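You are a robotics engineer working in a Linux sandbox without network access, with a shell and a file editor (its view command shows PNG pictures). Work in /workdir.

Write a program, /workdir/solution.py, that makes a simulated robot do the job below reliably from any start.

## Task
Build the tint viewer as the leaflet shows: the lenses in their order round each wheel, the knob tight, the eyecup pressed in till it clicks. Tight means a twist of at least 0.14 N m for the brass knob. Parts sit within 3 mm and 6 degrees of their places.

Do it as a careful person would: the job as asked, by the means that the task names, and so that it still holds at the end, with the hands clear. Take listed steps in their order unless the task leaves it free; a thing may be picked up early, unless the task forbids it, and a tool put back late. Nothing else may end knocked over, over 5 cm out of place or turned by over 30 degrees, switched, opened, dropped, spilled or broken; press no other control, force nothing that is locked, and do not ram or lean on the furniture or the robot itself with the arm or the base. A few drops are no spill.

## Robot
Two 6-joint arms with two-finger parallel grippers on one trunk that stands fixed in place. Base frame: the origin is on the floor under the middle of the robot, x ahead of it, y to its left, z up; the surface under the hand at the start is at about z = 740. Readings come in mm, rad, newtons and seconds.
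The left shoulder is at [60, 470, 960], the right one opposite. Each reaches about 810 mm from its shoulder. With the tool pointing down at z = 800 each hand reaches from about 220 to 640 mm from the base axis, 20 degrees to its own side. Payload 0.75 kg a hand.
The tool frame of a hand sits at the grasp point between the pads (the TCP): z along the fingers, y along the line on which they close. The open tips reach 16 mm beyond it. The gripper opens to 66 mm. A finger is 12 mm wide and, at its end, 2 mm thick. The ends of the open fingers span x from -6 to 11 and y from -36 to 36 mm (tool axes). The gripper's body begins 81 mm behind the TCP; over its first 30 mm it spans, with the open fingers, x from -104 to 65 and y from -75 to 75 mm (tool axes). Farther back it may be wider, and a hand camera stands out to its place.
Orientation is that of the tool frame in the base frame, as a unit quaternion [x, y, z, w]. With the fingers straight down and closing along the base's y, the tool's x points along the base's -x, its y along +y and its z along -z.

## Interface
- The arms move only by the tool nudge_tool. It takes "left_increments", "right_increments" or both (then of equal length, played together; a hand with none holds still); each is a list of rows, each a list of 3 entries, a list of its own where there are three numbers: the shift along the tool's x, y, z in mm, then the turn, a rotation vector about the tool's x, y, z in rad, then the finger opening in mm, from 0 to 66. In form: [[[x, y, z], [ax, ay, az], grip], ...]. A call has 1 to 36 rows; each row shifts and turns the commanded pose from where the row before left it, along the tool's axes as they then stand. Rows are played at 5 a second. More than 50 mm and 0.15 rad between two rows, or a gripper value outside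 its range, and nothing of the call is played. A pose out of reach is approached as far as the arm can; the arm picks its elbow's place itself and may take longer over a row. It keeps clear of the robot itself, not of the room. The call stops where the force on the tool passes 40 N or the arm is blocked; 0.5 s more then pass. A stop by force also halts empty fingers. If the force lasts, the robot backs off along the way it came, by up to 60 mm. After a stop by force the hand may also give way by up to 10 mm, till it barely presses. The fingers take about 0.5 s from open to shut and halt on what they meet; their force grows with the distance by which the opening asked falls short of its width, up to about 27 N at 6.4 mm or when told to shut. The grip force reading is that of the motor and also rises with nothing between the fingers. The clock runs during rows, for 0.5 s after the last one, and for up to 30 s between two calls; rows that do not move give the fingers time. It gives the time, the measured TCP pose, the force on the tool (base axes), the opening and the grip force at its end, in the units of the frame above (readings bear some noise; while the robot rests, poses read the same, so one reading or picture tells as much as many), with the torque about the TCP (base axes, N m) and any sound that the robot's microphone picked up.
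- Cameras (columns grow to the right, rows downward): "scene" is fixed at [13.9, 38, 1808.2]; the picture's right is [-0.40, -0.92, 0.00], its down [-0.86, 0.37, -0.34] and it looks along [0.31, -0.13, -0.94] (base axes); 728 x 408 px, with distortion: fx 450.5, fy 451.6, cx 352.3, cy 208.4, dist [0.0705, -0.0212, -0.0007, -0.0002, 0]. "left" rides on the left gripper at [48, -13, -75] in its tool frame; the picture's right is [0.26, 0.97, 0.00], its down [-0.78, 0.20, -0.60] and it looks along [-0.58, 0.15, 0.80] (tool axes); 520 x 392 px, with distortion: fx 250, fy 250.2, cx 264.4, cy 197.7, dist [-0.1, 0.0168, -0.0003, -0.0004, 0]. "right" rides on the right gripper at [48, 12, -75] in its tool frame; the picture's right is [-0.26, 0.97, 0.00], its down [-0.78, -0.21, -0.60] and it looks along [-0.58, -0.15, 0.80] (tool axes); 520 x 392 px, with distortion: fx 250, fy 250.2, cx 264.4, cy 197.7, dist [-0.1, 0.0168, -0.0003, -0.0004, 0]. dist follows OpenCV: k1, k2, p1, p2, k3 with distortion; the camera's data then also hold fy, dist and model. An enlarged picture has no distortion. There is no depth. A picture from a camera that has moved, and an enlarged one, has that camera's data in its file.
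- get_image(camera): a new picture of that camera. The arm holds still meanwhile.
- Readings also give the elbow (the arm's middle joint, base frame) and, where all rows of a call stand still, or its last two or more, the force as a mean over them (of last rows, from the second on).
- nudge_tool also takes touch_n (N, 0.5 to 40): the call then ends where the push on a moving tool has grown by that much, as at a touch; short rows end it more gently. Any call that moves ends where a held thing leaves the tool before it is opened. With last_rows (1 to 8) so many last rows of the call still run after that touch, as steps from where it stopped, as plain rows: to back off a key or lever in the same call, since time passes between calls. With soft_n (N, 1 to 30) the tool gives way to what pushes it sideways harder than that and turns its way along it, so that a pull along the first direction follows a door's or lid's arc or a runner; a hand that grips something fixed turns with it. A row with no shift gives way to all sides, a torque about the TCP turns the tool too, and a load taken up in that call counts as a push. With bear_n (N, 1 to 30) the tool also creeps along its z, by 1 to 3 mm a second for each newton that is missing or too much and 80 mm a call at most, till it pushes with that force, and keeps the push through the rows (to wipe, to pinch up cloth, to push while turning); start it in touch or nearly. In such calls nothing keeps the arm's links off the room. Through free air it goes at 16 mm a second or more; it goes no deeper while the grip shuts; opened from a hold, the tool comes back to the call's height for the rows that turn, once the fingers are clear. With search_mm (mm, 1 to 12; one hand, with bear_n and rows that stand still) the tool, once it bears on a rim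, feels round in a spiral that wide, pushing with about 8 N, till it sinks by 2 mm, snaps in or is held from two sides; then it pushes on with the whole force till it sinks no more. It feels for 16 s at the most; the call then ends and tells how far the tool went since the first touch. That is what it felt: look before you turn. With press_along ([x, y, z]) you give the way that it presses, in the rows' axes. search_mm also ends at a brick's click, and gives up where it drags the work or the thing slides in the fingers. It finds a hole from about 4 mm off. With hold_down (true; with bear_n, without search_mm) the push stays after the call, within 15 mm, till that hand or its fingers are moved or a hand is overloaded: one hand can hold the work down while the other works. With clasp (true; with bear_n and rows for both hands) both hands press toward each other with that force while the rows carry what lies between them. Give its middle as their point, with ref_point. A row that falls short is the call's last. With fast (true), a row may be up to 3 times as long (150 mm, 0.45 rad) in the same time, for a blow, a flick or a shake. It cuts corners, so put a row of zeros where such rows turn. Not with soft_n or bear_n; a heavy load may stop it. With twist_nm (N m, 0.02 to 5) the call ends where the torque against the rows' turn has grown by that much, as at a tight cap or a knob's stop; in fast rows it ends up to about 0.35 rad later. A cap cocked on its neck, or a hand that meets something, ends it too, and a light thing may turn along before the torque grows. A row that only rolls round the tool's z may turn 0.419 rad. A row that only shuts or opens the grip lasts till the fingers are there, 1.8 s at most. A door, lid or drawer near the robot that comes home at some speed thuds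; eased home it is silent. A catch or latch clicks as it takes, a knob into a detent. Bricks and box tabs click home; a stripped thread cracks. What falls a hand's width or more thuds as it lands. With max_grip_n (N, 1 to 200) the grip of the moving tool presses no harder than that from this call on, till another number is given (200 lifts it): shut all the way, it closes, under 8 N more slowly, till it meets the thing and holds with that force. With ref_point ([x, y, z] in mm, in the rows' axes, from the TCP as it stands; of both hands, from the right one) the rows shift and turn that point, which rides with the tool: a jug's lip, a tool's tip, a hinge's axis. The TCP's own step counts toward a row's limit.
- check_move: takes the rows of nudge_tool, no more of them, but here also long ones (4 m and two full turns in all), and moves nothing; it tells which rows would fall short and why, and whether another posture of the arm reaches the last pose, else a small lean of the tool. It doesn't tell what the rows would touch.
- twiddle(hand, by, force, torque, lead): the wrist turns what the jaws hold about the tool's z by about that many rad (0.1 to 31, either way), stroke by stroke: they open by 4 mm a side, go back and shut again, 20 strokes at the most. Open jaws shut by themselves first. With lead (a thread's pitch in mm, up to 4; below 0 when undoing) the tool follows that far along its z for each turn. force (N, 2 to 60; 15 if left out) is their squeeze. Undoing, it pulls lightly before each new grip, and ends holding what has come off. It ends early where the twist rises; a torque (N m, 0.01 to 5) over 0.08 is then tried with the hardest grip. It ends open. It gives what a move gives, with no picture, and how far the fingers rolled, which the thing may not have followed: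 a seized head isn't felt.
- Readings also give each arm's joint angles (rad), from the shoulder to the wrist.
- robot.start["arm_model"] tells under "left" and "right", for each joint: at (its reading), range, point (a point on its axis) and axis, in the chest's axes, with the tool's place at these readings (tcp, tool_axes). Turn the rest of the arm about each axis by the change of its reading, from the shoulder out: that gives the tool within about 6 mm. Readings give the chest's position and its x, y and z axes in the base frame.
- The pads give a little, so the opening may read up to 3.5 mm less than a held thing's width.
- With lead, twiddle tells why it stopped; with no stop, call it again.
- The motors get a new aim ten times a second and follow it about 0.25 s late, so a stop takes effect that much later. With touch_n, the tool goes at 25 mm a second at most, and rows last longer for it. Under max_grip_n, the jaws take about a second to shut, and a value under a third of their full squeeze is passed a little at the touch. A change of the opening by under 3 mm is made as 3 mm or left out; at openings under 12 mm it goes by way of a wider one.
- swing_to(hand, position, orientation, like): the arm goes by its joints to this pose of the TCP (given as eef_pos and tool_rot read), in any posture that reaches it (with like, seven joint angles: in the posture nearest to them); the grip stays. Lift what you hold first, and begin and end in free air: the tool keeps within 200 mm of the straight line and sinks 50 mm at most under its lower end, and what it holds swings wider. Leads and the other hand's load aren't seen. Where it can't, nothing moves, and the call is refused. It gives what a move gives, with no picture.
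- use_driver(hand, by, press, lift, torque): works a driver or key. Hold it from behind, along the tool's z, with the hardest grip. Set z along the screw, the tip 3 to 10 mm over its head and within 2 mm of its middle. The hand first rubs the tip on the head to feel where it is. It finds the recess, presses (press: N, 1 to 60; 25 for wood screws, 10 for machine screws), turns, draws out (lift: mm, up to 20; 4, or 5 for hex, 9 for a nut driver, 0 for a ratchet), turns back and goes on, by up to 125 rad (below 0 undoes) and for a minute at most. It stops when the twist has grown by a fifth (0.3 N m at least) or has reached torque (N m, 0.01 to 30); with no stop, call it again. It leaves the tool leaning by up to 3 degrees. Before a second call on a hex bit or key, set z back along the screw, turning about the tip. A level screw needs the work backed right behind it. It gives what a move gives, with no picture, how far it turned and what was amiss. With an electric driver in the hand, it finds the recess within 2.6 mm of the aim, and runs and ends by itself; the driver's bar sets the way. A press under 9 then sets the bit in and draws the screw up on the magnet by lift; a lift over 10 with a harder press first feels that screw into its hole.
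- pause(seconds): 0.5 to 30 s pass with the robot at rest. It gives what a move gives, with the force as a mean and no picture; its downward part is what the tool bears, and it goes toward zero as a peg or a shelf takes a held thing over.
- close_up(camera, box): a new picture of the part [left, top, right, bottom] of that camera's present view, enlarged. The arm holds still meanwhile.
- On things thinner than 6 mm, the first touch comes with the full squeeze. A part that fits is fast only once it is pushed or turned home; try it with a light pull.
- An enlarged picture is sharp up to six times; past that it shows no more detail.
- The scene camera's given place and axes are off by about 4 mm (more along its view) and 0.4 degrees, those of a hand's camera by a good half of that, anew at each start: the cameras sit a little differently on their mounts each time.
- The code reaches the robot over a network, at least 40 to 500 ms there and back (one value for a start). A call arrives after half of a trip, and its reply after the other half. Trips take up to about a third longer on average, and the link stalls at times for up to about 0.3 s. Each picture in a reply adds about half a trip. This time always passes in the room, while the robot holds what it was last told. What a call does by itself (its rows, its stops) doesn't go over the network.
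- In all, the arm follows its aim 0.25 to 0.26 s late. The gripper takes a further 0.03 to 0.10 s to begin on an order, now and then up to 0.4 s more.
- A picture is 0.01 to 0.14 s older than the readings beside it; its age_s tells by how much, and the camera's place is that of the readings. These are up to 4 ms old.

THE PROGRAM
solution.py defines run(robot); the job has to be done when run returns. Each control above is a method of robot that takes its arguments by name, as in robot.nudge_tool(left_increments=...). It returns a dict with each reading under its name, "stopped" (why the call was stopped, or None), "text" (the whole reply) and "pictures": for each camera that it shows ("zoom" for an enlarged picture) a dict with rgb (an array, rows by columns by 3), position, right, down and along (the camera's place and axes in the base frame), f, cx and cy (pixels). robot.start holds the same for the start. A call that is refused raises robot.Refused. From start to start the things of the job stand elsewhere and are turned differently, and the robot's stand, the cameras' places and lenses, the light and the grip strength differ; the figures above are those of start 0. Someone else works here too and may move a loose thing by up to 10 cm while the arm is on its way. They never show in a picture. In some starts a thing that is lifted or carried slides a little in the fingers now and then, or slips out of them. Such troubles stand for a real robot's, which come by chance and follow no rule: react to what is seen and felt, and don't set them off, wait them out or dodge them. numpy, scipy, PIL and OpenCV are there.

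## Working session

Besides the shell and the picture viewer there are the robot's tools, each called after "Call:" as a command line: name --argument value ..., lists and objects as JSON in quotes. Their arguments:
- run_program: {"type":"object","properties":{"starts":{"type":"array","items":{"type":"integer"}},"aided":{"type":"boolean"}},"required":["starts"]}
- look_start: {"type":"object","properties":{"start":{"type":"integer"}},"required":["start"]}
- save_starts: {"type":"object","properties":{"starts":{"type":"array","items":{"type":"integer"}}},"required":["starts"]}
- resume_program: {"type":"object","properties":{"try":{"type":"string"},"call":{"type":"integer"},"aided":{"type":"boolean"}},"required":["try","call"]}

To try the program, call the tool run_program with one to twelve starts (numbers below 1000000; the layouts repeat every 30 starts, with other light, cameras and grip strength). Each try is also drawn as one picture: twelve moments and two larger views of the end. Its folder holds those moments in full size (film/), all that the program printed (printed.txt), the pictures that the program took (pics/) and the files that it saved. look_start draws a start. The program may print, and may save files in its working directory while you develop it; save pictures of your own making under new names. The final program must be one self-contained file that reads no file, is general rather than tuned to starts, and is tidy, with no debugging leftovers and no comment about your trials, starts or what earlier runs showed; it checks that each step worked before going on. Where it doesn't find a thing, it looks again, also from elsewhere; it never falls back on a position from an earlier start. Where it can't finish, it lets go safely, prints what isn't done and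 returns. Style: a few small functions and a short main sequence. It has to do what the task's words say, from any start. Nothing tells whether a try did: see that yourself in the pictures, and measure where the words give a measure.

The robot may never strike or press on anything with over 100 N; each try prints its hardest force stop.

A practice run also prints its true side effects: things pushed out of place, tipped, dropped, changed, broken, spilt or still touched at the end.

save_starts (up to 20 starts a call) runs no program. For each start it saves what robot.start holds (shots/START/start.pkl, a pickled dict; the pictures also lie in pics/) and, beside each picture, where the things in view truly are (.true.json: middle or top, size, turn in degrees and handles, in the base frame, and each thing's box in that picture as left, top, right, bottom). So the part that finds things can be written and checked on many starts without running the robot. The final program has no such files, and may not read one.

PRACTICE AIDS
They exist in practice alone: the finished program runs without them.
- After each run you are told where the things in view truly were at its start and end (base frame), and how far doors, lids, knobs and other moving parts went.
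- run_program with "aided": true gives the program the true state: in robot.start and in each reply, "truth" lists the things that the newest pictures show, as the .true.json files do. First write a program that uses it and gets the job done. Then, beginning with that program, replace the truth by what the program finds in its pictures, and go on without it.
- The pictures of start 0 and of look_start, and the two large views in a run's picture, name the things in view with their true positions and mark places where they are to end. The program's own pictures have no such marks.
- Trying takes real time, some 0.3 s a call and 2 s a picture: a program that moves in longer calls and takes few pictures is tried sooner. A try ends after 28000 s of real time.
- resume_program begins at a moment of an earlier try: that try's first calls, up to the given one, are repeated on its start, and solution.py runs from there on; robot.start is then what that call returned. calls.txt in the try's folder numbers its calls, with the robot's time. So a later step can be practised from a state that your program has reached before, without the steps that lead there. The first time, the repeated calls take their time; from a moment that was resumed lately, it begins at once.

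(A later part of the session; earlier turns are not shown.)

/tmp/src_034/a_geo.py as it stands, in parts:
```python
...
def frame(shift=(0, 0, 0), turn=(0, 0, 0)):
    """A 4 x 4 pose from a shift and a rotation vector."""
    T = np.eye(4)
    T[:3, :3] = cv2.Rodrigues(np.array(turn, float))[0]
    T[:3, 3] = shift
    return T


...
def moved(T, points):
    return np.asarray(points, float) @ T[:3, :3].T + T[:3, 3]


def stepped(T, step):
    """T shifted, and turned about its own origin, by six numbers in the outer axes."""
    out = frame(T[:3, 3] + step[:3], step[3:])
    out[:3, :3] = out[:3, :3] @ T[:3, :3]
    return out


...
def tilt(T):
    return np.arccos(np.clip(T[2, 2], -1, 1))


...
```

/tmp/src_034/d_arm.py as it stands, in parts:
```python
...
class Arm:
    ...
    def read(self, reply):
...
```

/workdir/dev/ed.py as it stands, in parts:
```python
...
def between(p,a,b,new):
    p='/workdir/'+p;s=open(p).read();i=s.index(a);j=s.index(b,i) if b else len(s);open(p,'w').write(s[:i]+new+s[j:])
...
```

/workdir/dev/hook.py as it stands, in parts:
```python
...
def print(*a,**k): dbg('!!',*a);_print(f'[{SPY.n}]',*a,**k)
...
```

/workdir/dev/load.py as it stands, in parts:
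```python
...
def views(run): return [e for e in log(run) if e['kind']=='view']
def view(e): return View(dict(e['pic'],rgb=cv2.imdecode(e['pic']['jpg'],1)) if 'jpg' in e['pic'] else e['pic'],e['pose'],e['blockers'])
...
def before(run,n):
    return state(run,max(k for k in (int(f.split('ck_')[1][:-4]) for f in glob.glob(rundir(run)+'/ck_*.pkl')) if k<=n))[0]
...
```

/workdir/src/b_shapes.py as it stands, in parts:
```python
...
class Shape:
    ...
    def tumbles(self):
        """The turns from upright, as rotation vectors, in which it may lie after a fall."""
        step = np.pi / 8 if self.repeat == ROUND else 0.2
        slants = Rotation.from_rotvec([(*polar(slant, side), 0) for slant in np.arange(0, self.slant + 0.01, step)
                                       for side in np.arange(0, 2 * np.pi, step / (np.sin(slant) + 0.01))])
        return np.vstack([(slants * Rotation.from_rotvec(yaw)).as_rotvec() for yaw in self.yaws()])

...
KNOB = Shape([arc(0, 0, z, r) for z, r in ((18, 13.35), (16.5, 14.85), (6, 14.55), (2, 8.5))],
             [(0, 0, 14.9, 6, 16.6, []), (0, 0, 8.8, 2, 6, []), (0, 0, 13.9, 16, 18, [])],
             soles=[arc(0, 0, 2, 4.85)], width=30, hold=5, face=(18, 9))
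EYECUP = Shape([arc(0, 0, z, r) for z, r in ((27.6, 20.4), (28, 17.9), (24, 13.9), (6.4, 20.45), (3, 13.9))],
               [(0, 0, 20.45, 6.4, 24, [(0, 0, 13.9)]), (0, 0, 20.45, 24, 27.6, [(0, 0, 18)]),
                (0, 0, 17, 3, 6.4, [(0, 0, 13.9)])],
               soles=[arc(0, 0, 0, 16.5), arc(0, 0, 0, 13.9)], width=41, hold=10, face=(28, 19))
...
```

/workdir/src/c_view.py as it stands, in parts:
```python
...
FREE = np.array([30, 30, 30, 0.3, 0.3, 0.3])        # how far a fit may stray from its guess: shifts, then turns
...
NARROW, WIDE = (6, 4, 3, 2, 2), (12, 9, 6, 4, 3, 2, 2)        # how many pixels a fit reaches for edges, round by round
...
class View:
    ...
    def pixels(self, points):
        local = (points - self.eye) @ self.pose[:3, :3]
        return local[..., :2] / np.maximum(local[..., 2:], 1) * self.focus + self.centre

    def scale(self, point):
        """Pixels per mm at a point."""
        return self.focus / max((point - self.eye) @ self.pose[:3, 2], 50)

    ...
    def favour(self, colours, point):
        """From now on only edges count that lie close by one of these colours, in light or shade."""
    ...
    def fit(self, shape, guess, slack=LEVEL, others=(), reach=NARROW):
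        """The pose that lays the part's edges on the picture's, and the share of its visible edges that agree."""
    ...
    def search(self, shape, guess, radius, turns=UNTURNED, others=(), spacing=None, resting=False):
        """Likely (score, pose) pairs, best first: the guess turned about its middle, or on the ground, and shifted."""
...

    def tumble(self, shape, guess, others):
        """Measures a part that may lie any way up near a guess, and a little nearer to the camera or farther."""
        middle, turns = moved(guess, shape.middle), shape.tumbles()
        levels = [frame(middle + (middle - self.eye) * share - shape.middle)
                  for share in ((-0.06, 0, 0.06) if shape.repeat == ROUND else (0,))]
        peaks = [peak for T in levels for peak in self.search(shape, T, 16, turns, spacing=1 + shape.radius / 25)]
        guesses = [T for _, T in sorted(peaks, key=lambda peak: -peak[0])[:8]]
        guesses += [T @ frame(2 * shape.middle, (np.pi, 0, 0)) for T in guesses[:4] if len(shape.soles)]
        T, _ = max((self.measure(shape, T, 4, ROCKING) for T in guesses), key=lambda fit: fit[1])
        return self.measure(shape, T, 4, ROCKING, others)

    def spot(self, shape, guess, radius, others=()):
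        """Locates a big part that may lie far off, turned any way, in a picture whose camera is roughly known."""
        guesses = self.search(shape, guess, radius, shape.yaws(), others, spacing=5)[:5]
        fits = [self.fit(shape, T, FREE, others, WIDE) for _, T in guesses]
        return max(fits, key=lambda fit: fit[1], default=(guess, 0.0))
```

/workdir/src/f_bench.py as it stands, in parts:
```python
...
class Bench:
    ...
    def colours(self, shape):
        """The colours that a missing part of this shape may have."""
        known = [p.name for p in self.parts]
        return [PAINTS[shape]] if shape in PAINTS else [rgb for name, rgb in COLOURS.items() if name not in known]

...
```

```bash
cd /workdir && cat /tmp/s4.py; echo ------; cat dev/faults.py; echo ------; cat dev/hook.py; echo -----; cat dev/load.py; echo ----; cat dev/embed.py; diff /tmp/src_034/c_view.py src/c_view.py
```

```text
exec(open('/workdir/dev/load.py').read())
import time,sys,re
def d(shape,T,q): return f'{q:.2f} t{np.degrees(tilt(T)):.0f} {moved(T,shape.middle).round().astype(int)}'
CASES=[('034_start105','034_start105',686,KNOB,(700,704,710,716,724,730)),('033_start69','032_start69',645,KNOB,(659,683,697))]
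if sys.argv[1]=='b':
  CASES=[]
  for f in sorted(glob.glob('runs/03[14]_start*/dbg.txt')):
    for l in open(f):
        m=re.search(r'\[(\d+) .*inspect (\w+) \[.*?\] ([\d.]+) \+ (.*) tilt ([\d.]+)',l)
        if m and float(m[5])>25: CASES.append((f.split('/')[1],None,int(m[1]),globals()[m[2]],(int(m[1]),),m[2],m[3],m[4],m[5]))
for run,ck,n0,shape,ns,*info in CASES:
  b=before(ck or run,n0)
  for e in views(run):
    if e['n'] not in ns: continue
    v=view(e);g=e['fits'][0]['guess'];point=moved(g,shape.middle)
    if shape in PAINTS:v.favour(b.colours(shape),point)
    O=[(s,T) for s,T in b.things() if norm(moved(T,s.middle)-point)>15]
    t=time.time();r=v.tumble(shape,frame((3,-3,4))@g,O)
    print(run,e['n'],info,d(shape,*r),'%.0fs'%(time.time()-t),flush=True)
------
# ---- practice only: lets go of a carried part now and then, to exercise the recovery
RNG=np.random.default_rng();FAULT=dict(bench=None,count=None,done=0);RATE=globals().get('RATE',0.2);MOST=globals().get('MOST',6)
def _cl(r,c,b,a,p,*k):
    FAULT['bench']=b;FAULT['count']=None
    if p is not b.top and FAULT['done']<MOST and RNG.random()<{KNOB:0.9,WHEEL:0.4,EYECUP:0.45,BRIDGE:0.3,SPACER:0.1,LENS:0.04}[p.shape]*(0.15 if p.fallen else 1): FAULT['count']=1
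wrap('close_on',_cl)
_play=Arm.play
def _fplay(s,rows,**o):
    b=FAULT['bench']
    if FAULT['count'] and b.held(s) and len(rows)>11 and s.opening==0:
        FAULT['count']=None;FAULT['done']+=1
        k=int(RNG.integers(2,len(rows)+1));part=b.held(s)
        rows=rows[:k]+[[r[0],r[1],min(s.gap+6,66.)] for r in (rows[k:]+s.still(2))[:2]]
        rows+=[[[0,0,0],[0,0,0],rows[-1][2]]]*2
        _play(s,rows,**o);dbg('FAULT',nm(part.shape),part.name,part.middle().round(),'base',b.base.pose()[:2,3].round());_play(s,s.still(4))
        s.lose_track();raise Mishap('(let go on purpose)')
    return _play(s,rows,**o)
Arm.play=_fplay
------
# ---- development logging
import pickle, time, traceback, sys
np.set_printoptions(suppress=True, precision=2, linewidth=200)
LOG=[]
class Spy:
    def __init__(s,r): s.r=r; s.start=r.start; s.Refused=r.Refused; s.n=0; s.t=0; s.last=r.start
    def __getattr__(s,k):
        f=getattr(s.r,k)
        def g(**a):
            r=f(**a); s.n+=1; s.t=r.get('t',s.t)
            if 't' in r: s.last=r
            if r.get('truth'): s.truth=r['truth']
            if r.get('stopped'): dbg('  STOP',k,r['stopped'])
            if k!='close_up':
                for l in r.get('text','').splitlines():
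                    if l.strip() and not l.startswith(('t:','left','right','chest')): dbg('  TEXT',l[:300],[x for x in r if not x.startswith(('left','right','chest')) and x not in('t','text','stopped','pictures')])
            LOG.append(dict(kind='call',n=s.n,name=k,args={x:(len(y) if 'incre' in x else y) for x,y in a.items()},r={x:y for x,y in r.items() if x!='pictures'}))
            return r
        return g
def packed(p): return dict(p,rgb=None,jpg=cv2.imencode('.jpg',p['rgb'],[cv2.IMWRITE_JPEG_QUALITY,93,cv2.IMWRITE_JPEG_SAMPLING_FACTOR,cv2.IMWRITE_JPEG_SAMPLING_FACTOR_444])[1])
_vi=View.__init__
def _vinit(s,picture,pose,blockers=()):
    _vi(s,picture,pose,blockers); s.rec=dict(kind='view',n=SPY.n,pic=packed(picture),pose=pose,blockers=blockers,fits=[],tag=''); LOG.append(s.rec)
View.__init__=_vinit
_vf=View.fit
def _vfit(s,shape,guess,*a,**k):
    T,q=_vf(s,shape,guess,*a,**k); name=[n for n,v in globals().items() if v is shape]
    others=k.get('others',a[1] if len(a)>1 else ())
    P,_=s.edges(shape,T,others); P=P[s.shows(P)] if len(P) else P
    s.rec['fits'].append(dict(id=len(shape.fixed),name=name[0] if name else '?',guess=guess,T=T,q=q,px=s.pixels(P).astype(np.float32))); return T,q
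View.fit=_vfit
_print=print
DBG=open('dbg.txt','w')
def dbg(*a): _print(f'[{SPY.n} {SPY.t:.0f}s]',*a,file=DBG,flush=True)
def print(*a,**k): dbg('!!',*a);_print(f'[{SPY.n}]',*a,**k)
def nm(sh): return [n for n,v in globals().items() if v is sh][0]
def deg(a): return round(float(np.degrees(a)),1)
def wrap(name,after=None,before=None,owner=None):
    f=getattr(owner,name) if owner else globals().get(name)
    if f is None: return
    def g(*a,**k):
        c=before(*a,**k) if before else None
        r=f(*a,**k)
        if after: after(r,c,*a,**k)
        return r
    setattr(owner,name,g) if owner else globals().__setitem__(name,g)
def facing(T): return round(deg(np.arctan2(-T[0,1],T[1,1])))
def d6(A,B):
    d=difference(A,B);return f'{d[:3].round(1)} {np.degrees(d[3:]).round(1)}'
def lastq(): return round(float(max([f['q'] for f in [e for e in LOG if e['kind']=='view'][-1]['fits']]+[0])),2)
wrap('route',lambda r,c,b,p,s:dbg('route NONE',p.pose()[:3,2:].T) if r is None else dbg('route',r[0].side,'lean',round(float(np.arccos(-r[1][2,2].clip(-1,1))),2),'facing',facing(p.pose()@r[1]),facing(r[2].pose()@r[1]),'from',p.pose()[:3,3].round(),'to',r[2].pose()[:3,3].round(),'' if r[2].parent else 'STOPOVER'))
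wrap('sight_work',lambda r,c,b,a:dbg('  work','NONE' if not r else d6(b.top.pose(),c[0]),'post',deg(heading(b.base.pose())-c[1]),'wheel',deg(heading(b.top.local)),[round(float(max(f['q'] for f in g)),2) for _,g in itertools.groupby([e for e in LOG if e['kind']=='view'][-1]['fits'],lambda f:f['id'])]),lambda b,a:(b.top.pose(),heading(b.base.pose())),owner=Bench)
wrap('sight',lambda r,c,b,a,p,*k:None if p is b.top else dbg('  sight',nm(p.shape),'NONE' if not r else d6(p.pose(),c),lastq()),lambda b,a,p:p.pose(),owner=Bench)
0 and wrap('find_post',lambda r,c,b,a:dbg('  post',d6(b.base.pose(),c),lastq()),lambda b,a:b.base.pose(),owner=Bench)
def _pl(r,c,a,*k,**kw): LOG.append(dict(kind='play',n=SPY.n,side=a.side,aim=a.aim.copy(),q=a.q.copy(),pose=a.pose(),force=a.force,torque=np.array(r[a.side+'_torque']),J=a.rates(a.nominal,a.q)))
wrap('play',_pl,owner=Arm)
wrap('push',lambda r,c,a,q,f:dbg('  push',f,d6(a.pose(),a.pose(q)),a.force,((a.aim-a.q)*1000).round(),'gap',a.gap),owner=Arm)
wrap('roll',lambda r,c,a,g,*k,**kw:dbg('  roll %.2f'%a.rolled(),'twist',a.twist,'lag %.3f'%(a.aim-a.q)[5],difference(a.pose(),c)[:3],a.force,r or '') if g>c0[0] else None,lambda a,*k,**kw:(c0.__setitem__(0,a.rolled()),a.pose())[1],owner=Arm)
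c0=[0]
wrap('check_hold',lambda r,c,b,a,p,*k:dbg('  hold',r,d6(p.pose(),c),lastq(),'gap',a.gap),lambda b,a,p,*k:p.pose())
wrap('settle',lambda r,c,a,T,*k,**kw:dbg('  settle',SPY.n-c,d6(a.pose(),T)),lambda *a,**k:SPY.n,owner=Arm)
wrap('grip',lambda r,c,a,o,*k:dbg('  grip',o,'gap',a.gap,d6(a.pose(),c)),lambda a,o,*k:a.pose(),owner=Arm)
LOW=[None]
def _lb(a,T,*k): LOW[0]=(T,[])
def _la(r,c,a,T,*k): dbg('  lower',' '.join(LOW[0][1]),'|',d6(a.pose(),T));LOW[0]=None
wrap('lower',_la,_lb)
def _ga(r,c,a,*P,**k):
    if LOW[0]: d=difference(a.pose(),LOW[0][0]);LOW[0][1].append(('W' if len(P)>3 else '')+f'{P[-1][2,3]-LOW[0][0][2,3]:.0f}>{d[2]:.1f}({norm(d[:2]):.1f})')
wrap('go',_ga,owner=Arm)
def _rb(b):
    if LOW[0]: dbg('  lower failed',' '.join(LOW[0][1]));LOW[0]=None
wrap('recover',None,_rb)
wrap('inspect',lambda r,c,b,sh,g,*k,**kw:dbg('inspect',nm(sh),g[:3,3].round(),lastq(),f'+ {b.parts[-1].middle().round()} tilt {deg(tilt(b.parts[-1].pose()))}' if r else ''),None,owner=Bench)
wrap('scan',None,lambda b,p,*k:dbg('scan',p.round(),k),owner=Bench)
wrap('confirm',lambda r,c,b,a,sh,T:dbg('  confirm',r,lastq()),owner=Bench)
wrap('work_place',lambda r,c,b:norm(r)>20 and dbg('work_place',r,b.base.pose()[:3,3],deg(heading(b.base.pose()))))
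wrap('name_lenses',lambda r,c,b:c and dbg('names',' '.join(f'{p.name}:{p.viewer.side[0]}:{p.middle()[0]:.0f},{p.middle()[1]:.0f}:'+','.join(f'{v:.0f}' for v in np.exp(p.colour)-8) for p in c)),lambda b:[p for p in b.parts if p.shape is LENS and p.name is None],owner=Bench)
wrap('adjust',lambda r,c,cal:dbg('adjust',r[-1].round(1),'max',r.max().round(1)),owner=Calibration)
STEP=[0];SKIP=[0];RESULTS=[]
_persist=globals().get('persist')
def persist(bench,what,*a):
    STEP[0]+=1
    if STEP[0]<=SKIP[0]: return RESULTS[STEP[0]-1]
    checkpoint(f'step {STEP[0]} {what}',(bench,RESULTS));RESULTS.append(_persist(bench,what,*a));return RESULTS[-1]
def resume(robot):
    bench,res=STATE();res=[None]*globals().get("PAD",0)+res;RESULTS[:]=res;SKIP[0]=len(res)
    for a in bench.arms:a.clicked=getattr(a,'clicked',False)
    build(bench);clear_hands(bench)
_run=globals().get('run')
def run(robot):
    global SPY
    SPY=Spy(robot); SPY.truth=robot.start.get('truth'); LOG.append(dict(kind='start',start=dict(robot.start))); t0=time.time()
    try: (globals().get('test') or (resume if 'STATE' in globals() else _run))(SPY)
    except Exception: print(traceback.format_exc()[-900:])
    finally:
        pickle.dump(LOG,open('log.pkl','wb')); print('real %.0f s, cpu %.0f s'%(time.time()-t0,time.process_time()))
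def checkpoint(tag,state):
    import copy
    class P(pickle.Pickler):
        def persistent_id(s,o):
            if o is SPY: return 'SPY'
            if isinstance(o,Shape):
                for n,v in globals().items():
                    if v is o: return 'G'+n
            if isinstance(o,type) and globals().get(o.__name__) is o and o.__module__==Arm.__module__: return 'G'+o.__name__
    with open(f'ck_{SPY.n}.pkl','wb') as f: P(f).dump(state)
    dbg('== checkpoint',tag)
def restore(b64,n):
    import base64,io,zlib
    class U(pickle.Unpickler):
        def persistent_load(s,i): return SPY if i=='SPY' else globals()[i[1:]]
    SPY.n=n
    st=U(io.BytesIO(zlib.decompress(base64.b64decode(b64)))).load()
    for p in st[0].parts: p.fallen=getattr(p,'fallen',False)
    if not hasattr(st[0],'blocked'): st[0].blocked=[];st[0].lost=[]
    return st
-----
import pickle,numpy as np,sys,cv2,glob
sys.path.insert(0,'/workdir/dev')
exec(''.join(open(f).read() for f in sorted(glob.glob('/workdir/src/*.py'))))
np.set_printoptions(suppress=True,precision=2,linewidth=200)
def rundir(run): return sorted(glob.glob(f'/workdir/runs/*{run}') or glob.glob(f'/workdir/runs/*{run}*'))[-1]
def log(run): return pickle.load(open(rundir(run)+'/log.pkl','rb'))
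def views(run): return [e for e in log(run) if e['kind']=='view']
def view(e): return View(dict(e['pic'],rgb=cv2.imdecode(e['pic']['jpg'],1)) if 'jpg' in e['pic'] else e['pic'],e['pose'],e['blockers'])
class Fake:
    def __init__(s,start): s.start=start
def state(run,n=None):
    d=rundir(run);f=sorted(glob.glob(d+'/ck_*.pkl'),key=lambda f:int(f.split('ck_')[1][:-4]))[0] if n is None else f'{d}/ck_{n}.pkl'
    class U(pickle.Unpickler):
        def persistent_load(s,i): return None if i=='SPY' else globals()[i[1:]]
    st=U(open(f,'rb')).load()
    for p in st[0].parts: p.fallen=getattr(p,'fallen',False)
    if not hasattr(st[0],'blocked'): st[0].blocked=[];st[0].lost=[]
    return st
def before(run,n):
    return state(run,max(k for k in (int(f.split('ck_')[1][:-4]) for f in glob.glob(rundir(run)+'/ck_*.pkl')) if k<=n))[0]
def aimed(v,b,z):
    a=min(b.arms,key=lambda a:norm(a.shoulder-v.eye));d=v.pose[:3,:3]@moved(inv(a.camera),TIP);return v.eye+d*(z-v.eye[2])/d[2]
----
# python3 dev/embed.py runs/X n [call SHAPE armindex x y] -> /tmp/ck.py defines STATE(); with the extras: the part nearest x,y has left that arm at that call
import sys,base64,zlib
b=base64.b64encode(zlib.compress(open(f'{sys.argv[1]}/ck_{sys.argv[2]}.pkl','rb').read())).decode()
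if len(sys.argv)==3: s=f'def STATE(): return restore("{b}",{sys.argv[2]})\n'
else:
    call,shape,arm,x,y=sys.argv[3:]
    s=f'''def STATE():
    st=restore("{b}",{call});b=st[0];b.name_lenses()
    for a in b.arms: a.read(SPY.start);a.lose_track();a.opening=min(a.gap,66.)
    a=b.arms[{arm}];p=min(b.loose({shape}),key=lambda p:norm(p.middle()[:2]-({x},{y})));p.put(frame(moved(a.pose(),TIP)));b.forget(p);recover(b)
    return st
'''
open('/tmp/ck.py','w').write(s)
147,148c147,148
<     def search(self, shape, guess, radius, turns=UNTURNED, others=(), spacing=None):
<         """Likely (score, pose) pairs, best first, of a part that is turned from the guess and shifted level."""
---
>     def search(self, shape, guess, radius, turns=UNTURNED, others=(), spacing=None, resting=False):
>         """Likely (score, pose) pairs, best first: the guess turned about its middle, or on the ground, and shifted."""
154a155
>             T[2, 3] += guess[2, 3] - moved(T, shape.skin)[:, 2].min() if resting else 0
181,185c182,190
<         """Measures a part that may lie any way up near a guess."""
<         level = upright(*moved(guess, shape.middle), heading(guess)) @ frame(-shape.middle)
<         T, quality = self.measure(shape, level, 20, shape.tumbles(), others)
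<         alike = [T] + [T @ frame(2 * shape.middle, (np.pi, 0, 0))] * (len(shape.soles) > 0)
<         return max((T, quality), *(self.measure(shape, T, 6, ROCKING, others) for T in alike), key=lambda fit: fit[1])
---
>         """Measures a part that may lie any way up near a guess, and a little nearer to the camera or farther."""
>         middle, turns = moved(guess, shape.middle), shape.tumbles()
>         levels = [frame(middle + (middle - self.eye) * share - shape.middle)
>                   for share in ((-0.06, 0, 0.06) if shape.repeat == ROUND else (0,))]
>         peaks = [peak for T in levels for peak in self.search(shape, T, 16, turns, spacing=1 + shape.radius / 25)]
>         guesses = [T for _, T in sorted(peaks, key=lambda peak: -peak[0])[:8]]
>         guesses += [T @ frame(2 * shape.middle, (np.pi, 0, 0)) for T in guesses[:4] if len(shape.soles)]
>         T, _ = max((self.measure(shape, T, 4, ROCKING) for T in guesses), key=lambda fit: fit[1])
>         return self.measure(shape, T, 4, ROCKING, others)
```

```bash
cd /workdir && (time python3 /tmp/s4.py a) 2>&1 | tail -20 & cd /workdir && (time python3 /tmp/s4.py b) > /tmp/b.out 2>&1; wait; cat /tmp/b.out
```

```text
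034_start105 700 [] 0.45 t77 [441 -91 815] 6s
034_start105 704 [] 0.45 t118 [436 -94 814] 7s
034_start105 710 [] 0.45 t138 [438 -92 807] 7s
034_start105 716 [] 0.40 t113 [438 -93 811] 9s
034_start105 724 [] 0.41 t117 [439 -93 809] 5s
034_start105 730 [] 0.44 t100 [434 -94 818] 6s
033_start69 659 [] 0.87 t121 [396 -37 759] 5s
033_start69 683 [] 0.89 t121 [396 -37 759] 6s
033_start69 697 [] 0.89 t121 [396 -37 759] 4s

real	0m54.956s
user	0m33.562s
sys	0m0.815s
031_start31 290 ['LENS', '0.94', '[ 425. -297.  759.]', '26.4'] 0.95 t26 [ 425 -297  759] 4s
031_start31 313 ['LENS', '0.57', '[ 397. -101.  763.]', '142.4'] 0.56 t39 [ 398 -100  758] 4s
031_start31 384 ['LENS', '0.89', '[ 448. -227.  761.]', '33.5'] 0.90 t33 [ 448 -227  760] 5s
031_start36 818 ['SPACER', '0.77', '[479. 179. 760.]', '42.4'] 0.21 t72 [495 175 771] 5s
031_start38 332 ['LENS', '0.91', '[ 385. -235.  754.]', '180.0'] 0.88 t180 [ 385 -236  753] 9s
031_start38 940 ['EYECUP', '0.84', '[ 488. -168.  760.]', '89.7'] 0.86 t90 [ 488 -168  761] 5s
031_start38 1064 ['EYECUP', '0.86', '[ 488. -168.  761.]', '90.0'] 0.86 t90 [ 488 -168  762] 7s
031_start38 1231 ['EYECUP', '0.84', '[ 488. -168.  761.]', '90.0'] 0.86 t90 [ 488 -168  762] 5s
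031_start39 499 ['LENS', '0.87', '[278. 134. 748.]', '179.6'] 0.85 t180 [277 134 748] 4s
031_start42 275 ['LENS', '0.92', '[ 414. -354.  760.]', '30.6'] 0.93 t31 [ 414 -355  759] 4s
031_start42 603 ['SPACER', '0.77', '[ 580. -203.  750.]', '30.3'] 0.48 t27 [ 599 -211  758] 5s
031_start44 888 ['SPACER', '0.65', '[232. -26. 792.]', '69.6'] 0.00 t50 [274 -14 759] 4s
031_start44 1065 ['SPACER', '0.58', '[467.  76. 747.]', '62.7'] 0.38 t57 [465  83 762] 5s
031_start44 1091 ['SPACER', '0.58', '[477.  88. 761.]', '62.6'] 0.68 t58 [508 110 774] 6s
031_start44 1297 ['SPACER', '0.93', '[478. 141. 756.]', '61.8'] 0.53 t83 [486 127 766] 6s
031_start44 1368 ['SPACER', '0.65', '[ 315. -108.  805.]', '67.2'] 0.00 t46 [302 -79 783] 4s
031_start45 527 ['LENS', '0.56', '[ 361. -100.  789.]', '117.2'] 0.44 t97 [ 373 -100  775] 5s
031_start48 423 ['LENS', '0.71', '[ 362. -146.  779.]', '62.2'] 0.71 t62 [ 363 -147  779] 8s
034_start100 901 ['KNOB', '0.75', '[ 389. -183.  754.]', '179.4'] 0.90 t180 [ 390 -184  756] 7s
034_start100 1032 ['EYECUP', '0.87', '[ 405. -148.  766.]', '90.0'] 0.79 t90 [ 405 -149  766] 9s
034_start101 634 ['LENS', '0.85', '[398. -90. 748.]', '179.8'] 0.88 t180 [399 -90 749] 7s
034_start101 874 ['KNOB', '0.84', '[349.   7. 833.]', '27.3'] 0.85 t27 [348   6 834] 4s
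034_start92 590 ['WHEEL', '0.82', '[392. -35. 785.]', '31.5'] 0.82 t31 [392 -35 785] 5s
034_start92 869 ['KNOB', '0.85', '[368. -22. 812.]', '177.4'] 0.69 t180 [369 -22 813] 5s
034_start94 762 ['KNOB', '0.83', '[ 471. -147.  749.]', '179.5'] 0.96 t180 [ 471 -148  751] 5s
034_start95 842 ['KNOB', '0.86', '[336. -22. 813.]', '169.2'] 0.33 t33 [325  10 852] 4s
034_start95 974 ['EYECUP', '0.73', '[486. -45. 754.]', '179.4'] 0.63 t180 [486 -45 755] 5s

real	2m32.896s
user	1m44.523s
sys	0m2.747s
```

```bash
cd /workdir && cat > /tmp/s5.py <<'EOF'
exec(open('/workdir/dev/load.py').read())
import time,sys,re
def d(shape,T,q): return f'{q:.2f} t{np.degrees(tilt(T)):.0f} {moved(T,shape.middle).round().astype(int)} ax {T[:3,2]}'
tiles=[]
for run,ck,n0,shape,ns in [('034_start105','034_start105',686,KNOB,(700,710,724)),('034_start95',None,842,KNOB,(842,)),('034_start92',None,869,KNOB,(869,)),('034_start95',None,974,EYECUP,(974,))]:
  b=before(ck or run,n0)
  for e in views(run):
    if e['n'] not in ns: continue
    v=view(e);g=e['fits'][0]['guess'];point=moved(g,shape.middle)
    v.favour(b.colours(shape),point)
    im=v.rgb.copy();im[v.tinted<0.5]//=2
    u=v.pixels(point).astype(int);cv2.circle(im,tuple(u.tolist()),4,(255,0,0),-1)
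    best=max(e['fits'],key=lambda f:f['q'])
    print(run,e['n'],point,d(shape,best['T'],best['q']),v.scale(point),im.shape)
    tiles.append(cv2.resize(im,(520,392)))
cv2.imwrite('v/a.png',np.vstack([np.hstack(tiles[:3]),np.hstack(tiles[3:])])[...,::-1])
EOF
python3 /tmp/s5.py
```

```text
034_start105 700 [443.1  -88.98 812.42] 0.52 t8 [432 -95 811] ax [ 0.14 -0.02  0.99] 5.177316632654975 (392, 520, 3)
034_start105 710 [430.94 -95.03 812.42] 0.46 t18 [432 -95 811] ax [ 0.26 -0.16  0.95] 5.254027283172798 (392, 520, 3)
034_start105 724 [441.53 -91.78 812.42] 0.48 t10 [438 -91 805] ax [-0.03 -0.17  0.98] 5.161904640112219 (392, 520, 3)
034_start95 842 [320.05  27.73 839.54] 0.86 t169 [336 -22 813] ax [ 0.19  0.   -0.98] 5.4276876602218715 (392, 520, 3)
034_start92 869 [367.85 -22.03 811.03] 0.85 t177 [368 -22 812] ax [-0.    0.04 -1.  ] 5.221498477083881 (392, 520, 3)
034_start95 974 [486.42 -45.01 754.43] 0.73 t179 [486 -45 755] ax [ 0.01  0.01 -1.  ] 5.583494684503687 (392, 520, 3)
```

View /workdir/v/a.png

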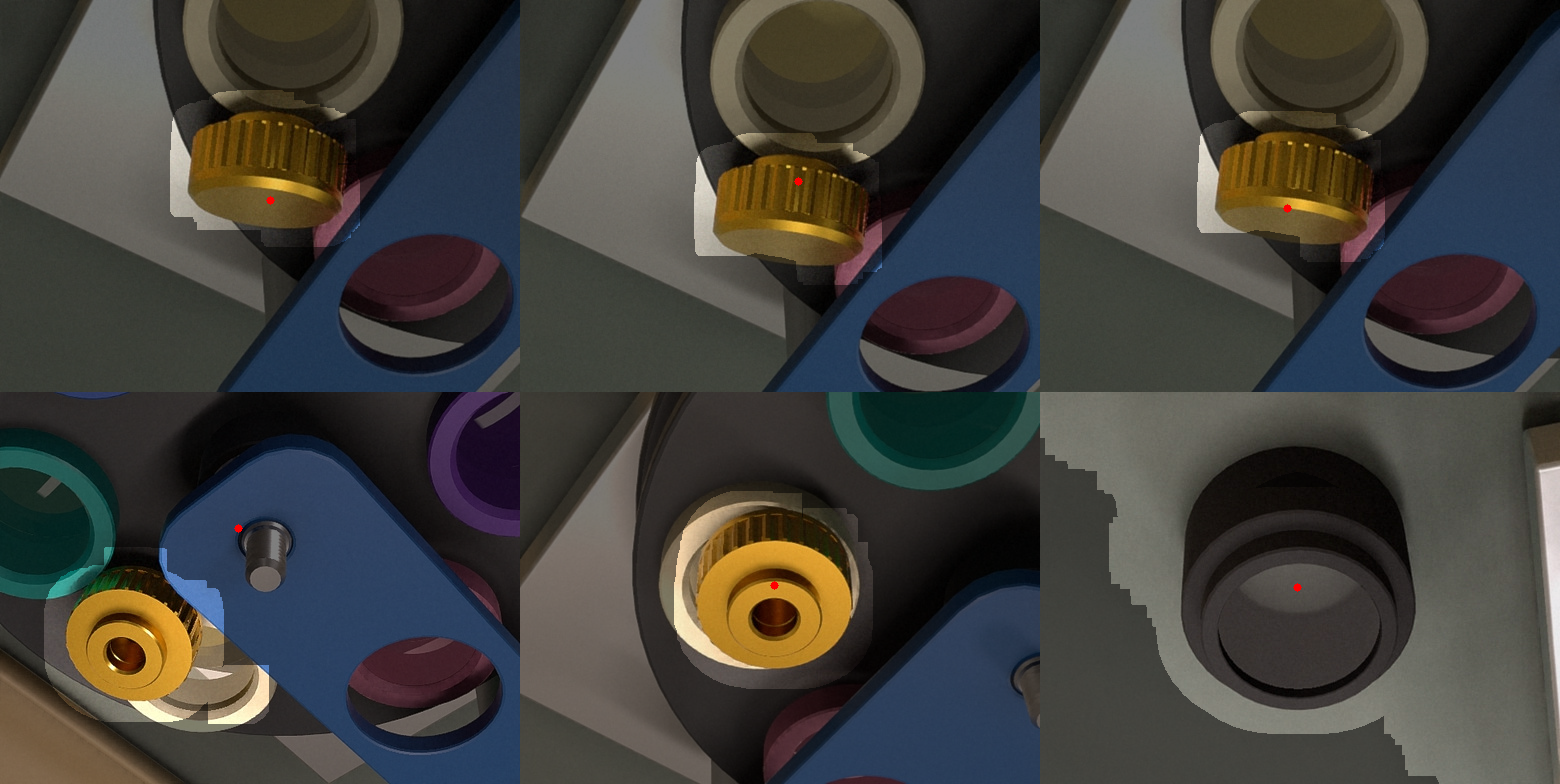

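```bash
cd /workdir && cat > /tmp/s6.py <<'EOF'
exec(open('/workdir/dev/load.py').read())
import time,sys,re
def d(shape,T,q): return f'{q:.2f} t{np.degrees(tilt(T)):.0f} {moved(T,shape.middle).round().astype(int)} ax {T[:3,2]}'
for run,ck,n0,shape,ns in [('034_start105','034_start105',686,KNOB,(700,710,724)),('034_start92',None,869,KNOB,(869,)),('034_start95',None,974,EYECUP,(974,))]:
  b=before(ck or run,n0)
  for e in views(run):
    if e['n'] not in ns: continue
    v=view(e);g=e['fits'][0]['guess'];point=moved(g,shape.middle)
    v.favour(b.colours(shape),point)
    t=time.time()
    peaks=v.search(shape,frame(point-shape.middle),22,shape.tumbles(),spacing=1.6)
    t1=time.time()
    fits=[v.fit(shape,T,FREE,(),(16,12,9,6,4,3,2,2)) for s,T in peaks[:150]]
    print(run,e['n'],len(peaks),t1-t,time.time()-t1)
    o=np.argsort([-f[1] for f in fits])[:6]
    for k in o: print('   ',k,'%.2f/%.2f'%(peaks[k][0],peaks[0][0]),d(shape,*fits[k]))
EOF
python3 /tmp/s6.py
```

```text
034_start105 700 501 0.6555435657501221 2.0558292865753174
    34 0.33/0.53 0.88 t42 [438 -92 808] ax [0.63 0.2  0.75]
    27 0.35/0.53 0.56 t115 [446 -86 789] ax [-0.86 -0.28 -0.42]
    37 0.32/0.53 0.49 t140 [442 -91 811] ax [-0.61 -0.2  -0.77]
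    90 0.24/0.53 0.48 t90 [437 -93 810] ax [1.   0.1  0.01]
    12 0.41/0.53 0.48 t61 [434 -96 813] ax [0.71 0.52 0.48]
    144 0.20/0.53 0.47 t85 [437 -91 816] ax [ 0.96 -0.28  0.09]
034_start105 710 529 0.6306135654449463 3.341885805130005
    12 0.36/0.49 0.50 t46 [437 -93 807] ax [0.59 0.42 0.69]
    8 0.41/0.49 0.48 t122 [437 -93 810] ax [ 0.72  0.45 -0.52]
    21 0.34/0.49 0.48 t114 [ 421 -105  839] ax [-0.91  0.13 -0.4 ]
    66 0.26/0.49 0.47 t58 [433 -96 814] ax [0.7  0.49 0.53]
    28 0.32/0.49 0.45 t37 [438 -92 807] ax [0.58 0.13 0.8 ]
    37 0.30/0.49 0.45 t141 [439 -91 812] ax [-0.48 -0.4  -0.78]
034_start105 724 517 1.2868330478668213 2.863201379776001
    15 0.35/0.48 0.49 t36 [437 -92 808] ax [0.58 0.13 0.81]
    82 0.24/0.48 0.49 t86 [427 -96 826] ax [ 0.99 -0.1   0.06]
    48 0.28/0.48 0.48 t63 [435 -91 808] ax [ 0.89 -0.03  0.45]
    136 0.21/0.48 0.44 t107 [431 -95 824] ax [-0.95  0.04 -0.3 ]
    61 0.26/0.48 0.43 t67 [440 -84 800] ax [ 0.86 -0.32  0.39]
    68 0.25/0.48 0.42 t135 [437 -92 805] ax [-0.53 -0.47 -0.7 ]
034_start92 869 280 0.6642792224884033 2.124105930328369
    11 0.67/0.87 0.97 t178 [369 -21 813] ax [-0.01  0.04 -1.  ]
    21 0.63/0.87 0.95 t178 [369 -21 813] ax [-0.01  0.04 -1.  ]
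    16 0.65/0.87 0.95 t178 [369 -21 813] ax [-0.01  0.04 -1.  ]
    0 0.87/0.87 0.94 t178 [369 -21 813] ax [-0.01  0.04 -1.  ]
    29 0.55/0.87 0.55 t61 [366 -23 816] ax [ 0.05 -0.88  0.48]
    60 0.43/0.87 0.52 t111 [367 -23 812] ax [ 0.69  0.62 -0.36]
034_start95 974 314 0.8333399295806885 3.0644493103027344
    0 0.83/0.83 0.71 t179 [486 -45 755] ax [ 0.01  0.01 -1.  ]
    1 0.73/0.83 0.58 t0 [486 -45 749] ax [-0.   -0.01  1.  ]
    7 0.58/0.83 0.45 t165 [486 -49 759] ax [ 0.06  0.24 -0.97]
    25 0.49/0.83 0.44 t16 [486 -46 751] ax [ 0.25 -0.09  0.96]
    100 0.33/0.83 0.43 t111 [494 -39 750] ax [-0.67 -0.64 -0.36]
    60 0.38/0.83 0.43 t89 [489 -55 761] ax [-0.92  0.39  0.02]
```

```bash
cd /workdir && cat > /tmp/e1.py <<'EOF'
exec(open('/workdir/dev/ed.py').read())
between(C,"    def tumble(self","    def spot(self",'''    def tumble(self, shape, guess, others):
        """Measures a part that may lie any way up near a guess: the best fits are jogged and fitted again."""
        level, dice = frame(moved(guess, shape.middle) - shape.middle), np.random.default_rng(0)
        peaks = self.search(shape, level, 30, shape.tumbles(), spacing=1 + shape.radius / 25)[:40]
        fits = [self.fit(shape, T, FREE, (), (16, *WIDE)) for T in [guess] + [T for _, T in peaks]]
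        for kept in (16, 6, 2):
            fits = sorted(fits, key=lambda fit: -fit[1])[:kept]
            jogs = dice.normal(size=(kept, 8, 6)) * np.repeat((0.7, 1.5 / shape.radius), 3)
            fits += [self.fit(shape, stepped(T @ frame(shape.middle), jog) @ frame(-shape.middle), FREE, (), WIDE)
                     for (T, _), some in zip(fits, jogs) for jog in some]
        return self.fit(shape, max(fits, key=lambda fit: fit[1])[0], FREE, others, (2, 2))

''')
EOF
cat dev/ed.py; python3 /tmp/e1.py; sed -n 175,200p src/c_view.py;  (time python3 /tmp/s4.py a) > /tmp/a.out 2>&1 & cd /workdir && (time python3 /tmp/s4.py b) > /tmp/b.out 2>&1; wait; cat /tmp/a.out /tmp/b.out
```

```text
def sub(p,a,b,cnt=1):
    p='/workdir/'+p;s=open(p).read();assert s.count(a)>=1,(p,a);open(p,'w').write(s.replace(a,b) if cnt==0 else s.replace(a,b,cnt))
def between(p,a,b,new):
    p='/workdir/'+p;s=open(p).read();i=s.index(a);j=s.index(b,i) if b else len(s);open(p,'w').write(s[:i]+new+s[j:])
A,B,C,D,E,F,G,H,I='src/a_geo.py src/b_shapes.py src/c_view.py src/d_arm.py src/e_calib.py src/f_bench.py src/g_plan.py src/h_handle.py src/i_main.py'.split();HOOK='dev/hook.py'
        T, quality = self.locate(shape, guess, radius, turns, FREE, others)
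        slant = np.cross(T[:3, 2], guess[:3, 2])
        if norm(T[:3, 2] - guess[:3, 2]) * shape.radius < 1:
            T, quality = self.fit(shape, stepped(T, np.r_[0, 0, 0, slant]), STEADY, others, reach=(3, 2, 2))
        return T, quality

    def tumble(self, shape, guess, others):
        """Measures a part that may lie any way up near a guess: the best fits are jogged and fitted again."""
        level, dice = frame(moved(guess, shape.middle) - shape.middle), np.random.default_rng(0)
        peaks = self.search(shape, level, 30, shape.tumbles(), spacing=1 + shape.radius / 25)[:40]
        fits = [self.fit(shape, T, FREE, (), (16, *WIDE)) for T in [guess] + [T for _, T in peaks]]
        for kept in (16, 6, 2):
            fits = sorted(fits, key=lambda fit: -fit[1])[:kept]
            jogs = dice.normal(size=(kept, 8, 6)) * np.repeat((0.7, 1.5 / shape.radius), 3)
            fits += [self.fit(shape, stepped(T @ frame(shape.middle), jog) @ frame(-shape.middle), FREE, (), WIDE)
                     for (T, _), some in zip(fits, jogs) for jog in some]
        return self.fit(shape, max(fits, key=lambda fit: fit[1])[0], FREE, others, (2, 2))

    def spot(self, shape, guess, radius, others=()):
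        """Locates a big part that may lie far off, turned any way, in a picture whose camera is roughly known."""
        guesses = self.search(shape, guess, radius, shape.yaws(), others, spacing=5)[:5]
        fits = [self.fit(shape, T, FREE, others, WIDE) for _, T in guesses]
        return max(fits, key=lambda fit: fit[1], default=(guess, 0.0))
034_start105 700 [] 0.91 t42 [438 -92 808] 6s
034_start105 704 [] 0.89 t42 [438 -92 808] 5s
034_start105 710 [] 0.84 t42 [438 -92 808] 4s
034_start105 716 [] 0.89 t42 [438 -92 808] 4s
034_start105 724 [] 0.89 t42 [438 -92 808] 4s
034_start105 730 [] 0.86 t42 [438 -92 808] 4s
033_start69 659 [] 0.91 t121 [396 -37 759] 5s
033_start69 683 [] 0.92 t121 [396 -37 759] 4s
033_start69 697 [] 0.88 t121 [396 -37 759] 4s

real	0m41.550s
user	0m37.343s
sys	0m0.254s
031_start31 290 ['LENS', '0.94', '[ 425. -297.  759.]', '26.4'] 0.96 t26 [ 424 -297  759] 6s
031_start31 313 ['LENS', '0.57', '[ 397. -101.  763.]', '142.4'] 0.48 t180 [ 397 -114  780] 5s
031_start31 384 ['LENS', '0.89', '[ 448. -227.  761.]', '33.5'] 0.90 t33 [ 448 -227  760] 5s
031_start36 818 ['SPACER', '0.77', '[479. 179. 760.]', '42.4'] 0.58 t71 [521 197 756] 4s
031_start38 332 ['LENS', '0.91', '[ 385. -235.  754.]', '180.0'] 0.89 t180 [ 385 -236  753] 5s
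031_start38 940 ['EYECUP', '0.84', '[ 488. -168.  760.]', '89.7'] 0.86 t90 [ 488 -168  761] 5s
031_start38 1064 ['EYECUP', '0.86', '[ 488. -168.  761.]', '90.0'] 0.88 t90 [ 488 -168  762] 7s
031_start38 1231 ['EYECUP', '0.84', '[ 488. -168.  761.]', '90.0'] 0.85 t90 [ 488 -168  762] 6s
031_start39 499 ['LENS', '0.87', '[278. 134. 748.]', '179.6'] 0.88 t180 [277 134 748] 5s
031_start42 275 ['LENS', '0.92', '[ 414. -354.  760.]', '30.6'] 0.39 t0 [ 394 -383  753] 5s
031_start42 603 ['SPACER', '0.77', '[ 580. -203.  750.]', '30.3'] 0.60 t27 [ 650 -270  732] 3s
031_start44 888 ['SPACER', '0.65', '[232. -26. 792.]', '69.6'] 0.81 t59 [239   8 759] 3s
031_start44 1065 ['SPACER', '0.58', '[467.  76. 747.]', '62.7'] 0.53 t57 [476 114 785] 4s
031_start44 1091 ['SPACER', '0.58', '[477.  88. 761.]', '62.6'] 0.76 t62 [510  97 755] 3s
031_start44 1297 ['SPACER', '0.93', '[478. 141. 756.]', '61.8'] 0.57 t85 [480 139 785] 3s
031_start44 1368 ['SPACER', '0.65', '[ 315. -108.  805.]', '67.2'] 0.64 t49 [ 341 -115  847] 4s
031_start45 527 ['LENS', '0.56', '[ 361. -100.  789.]', '117.2'] 0.00 t100 [ 386 -101  759] 5s
031_start48 423 ['LENS', '0.71', '[ 362. -146.  779.]', '62.2'] 0.74 t62 [ 363 -147  779] 5s
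034_start100 901 ['KNOB', '0.75', '[ 389. -183.  754.]', '179.4'] 0.91 t180 [ 390 -184  756] 4s
034_start100 1032 ['EYECUP', '0.87', '[ 405. -148.  766.]', '90.0'] 0.82 t90 [ 405 -148  766] 5s
034_start101 634 ['LENS', '0.85', '[398. -90. 748.]', '179.8'] 0.86 t180 [399 -90 749] 5s
034_start101 874 ['KNOB', '0.84', '[349.   7. 833.]', '27.3'] 0.90 t27 [348   6 834] 4s
034_start92 590 ['WHEEL', '0.82', '[392. -35. 785.]', '31.5'] 0.83 t31 [392 -35 785] 9s
034_start92 869 ['KNOB', '0.85', '[368. -22. 812.]', '177.4'] 0.97 t178 [369 -21 813] 5s
034_start94 762 ['KNOB', '0.83', '[ 471. -147.  749.]', '179.5'] 0.97 t180 [ 471 -148  751] 5s
034_start95 842 ['KNOB', '0.86', '[336. -22. 813.]', '169.2'] 0.95 t169 [337 -23 814] 4s
034_start95 974 ['EYECUP', '0.73', '[486. -45. 754.]', '179.4'] 0.73 t179 [486 -45 755] 6s

real	2m14.625s
user	2m0.701s
sys	0m1.063s
```

```bash
cd /workdir && cat dev/multi.py; python3 dev/multi.py 3 1 031_start42:275,603 031_start44:888,1091,1297 031_start36:818
```

```text
# python3 dev/multi.py cols scale run:call,call[:raw] ...
import sys,subprocess,cv2
sys.path.insert(0,'/workdir/dev');from sheet import sheet
ims=[]
for a in sys.argv[3:]:
    p=a.split(':');subprocess.run(['python3','dev/show.py',p[0],f'c[{p[1]}]','1','1']+p[2:],capture_output=True)
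    im=cv2.imread('v/a.png');ims+=[im[k:k+392] for k in range(0,len(im),392)]
sheet(ims,int(sys.argv[1]),'v/a.png',['']*len(ims),float(sys.argv[2]))
```

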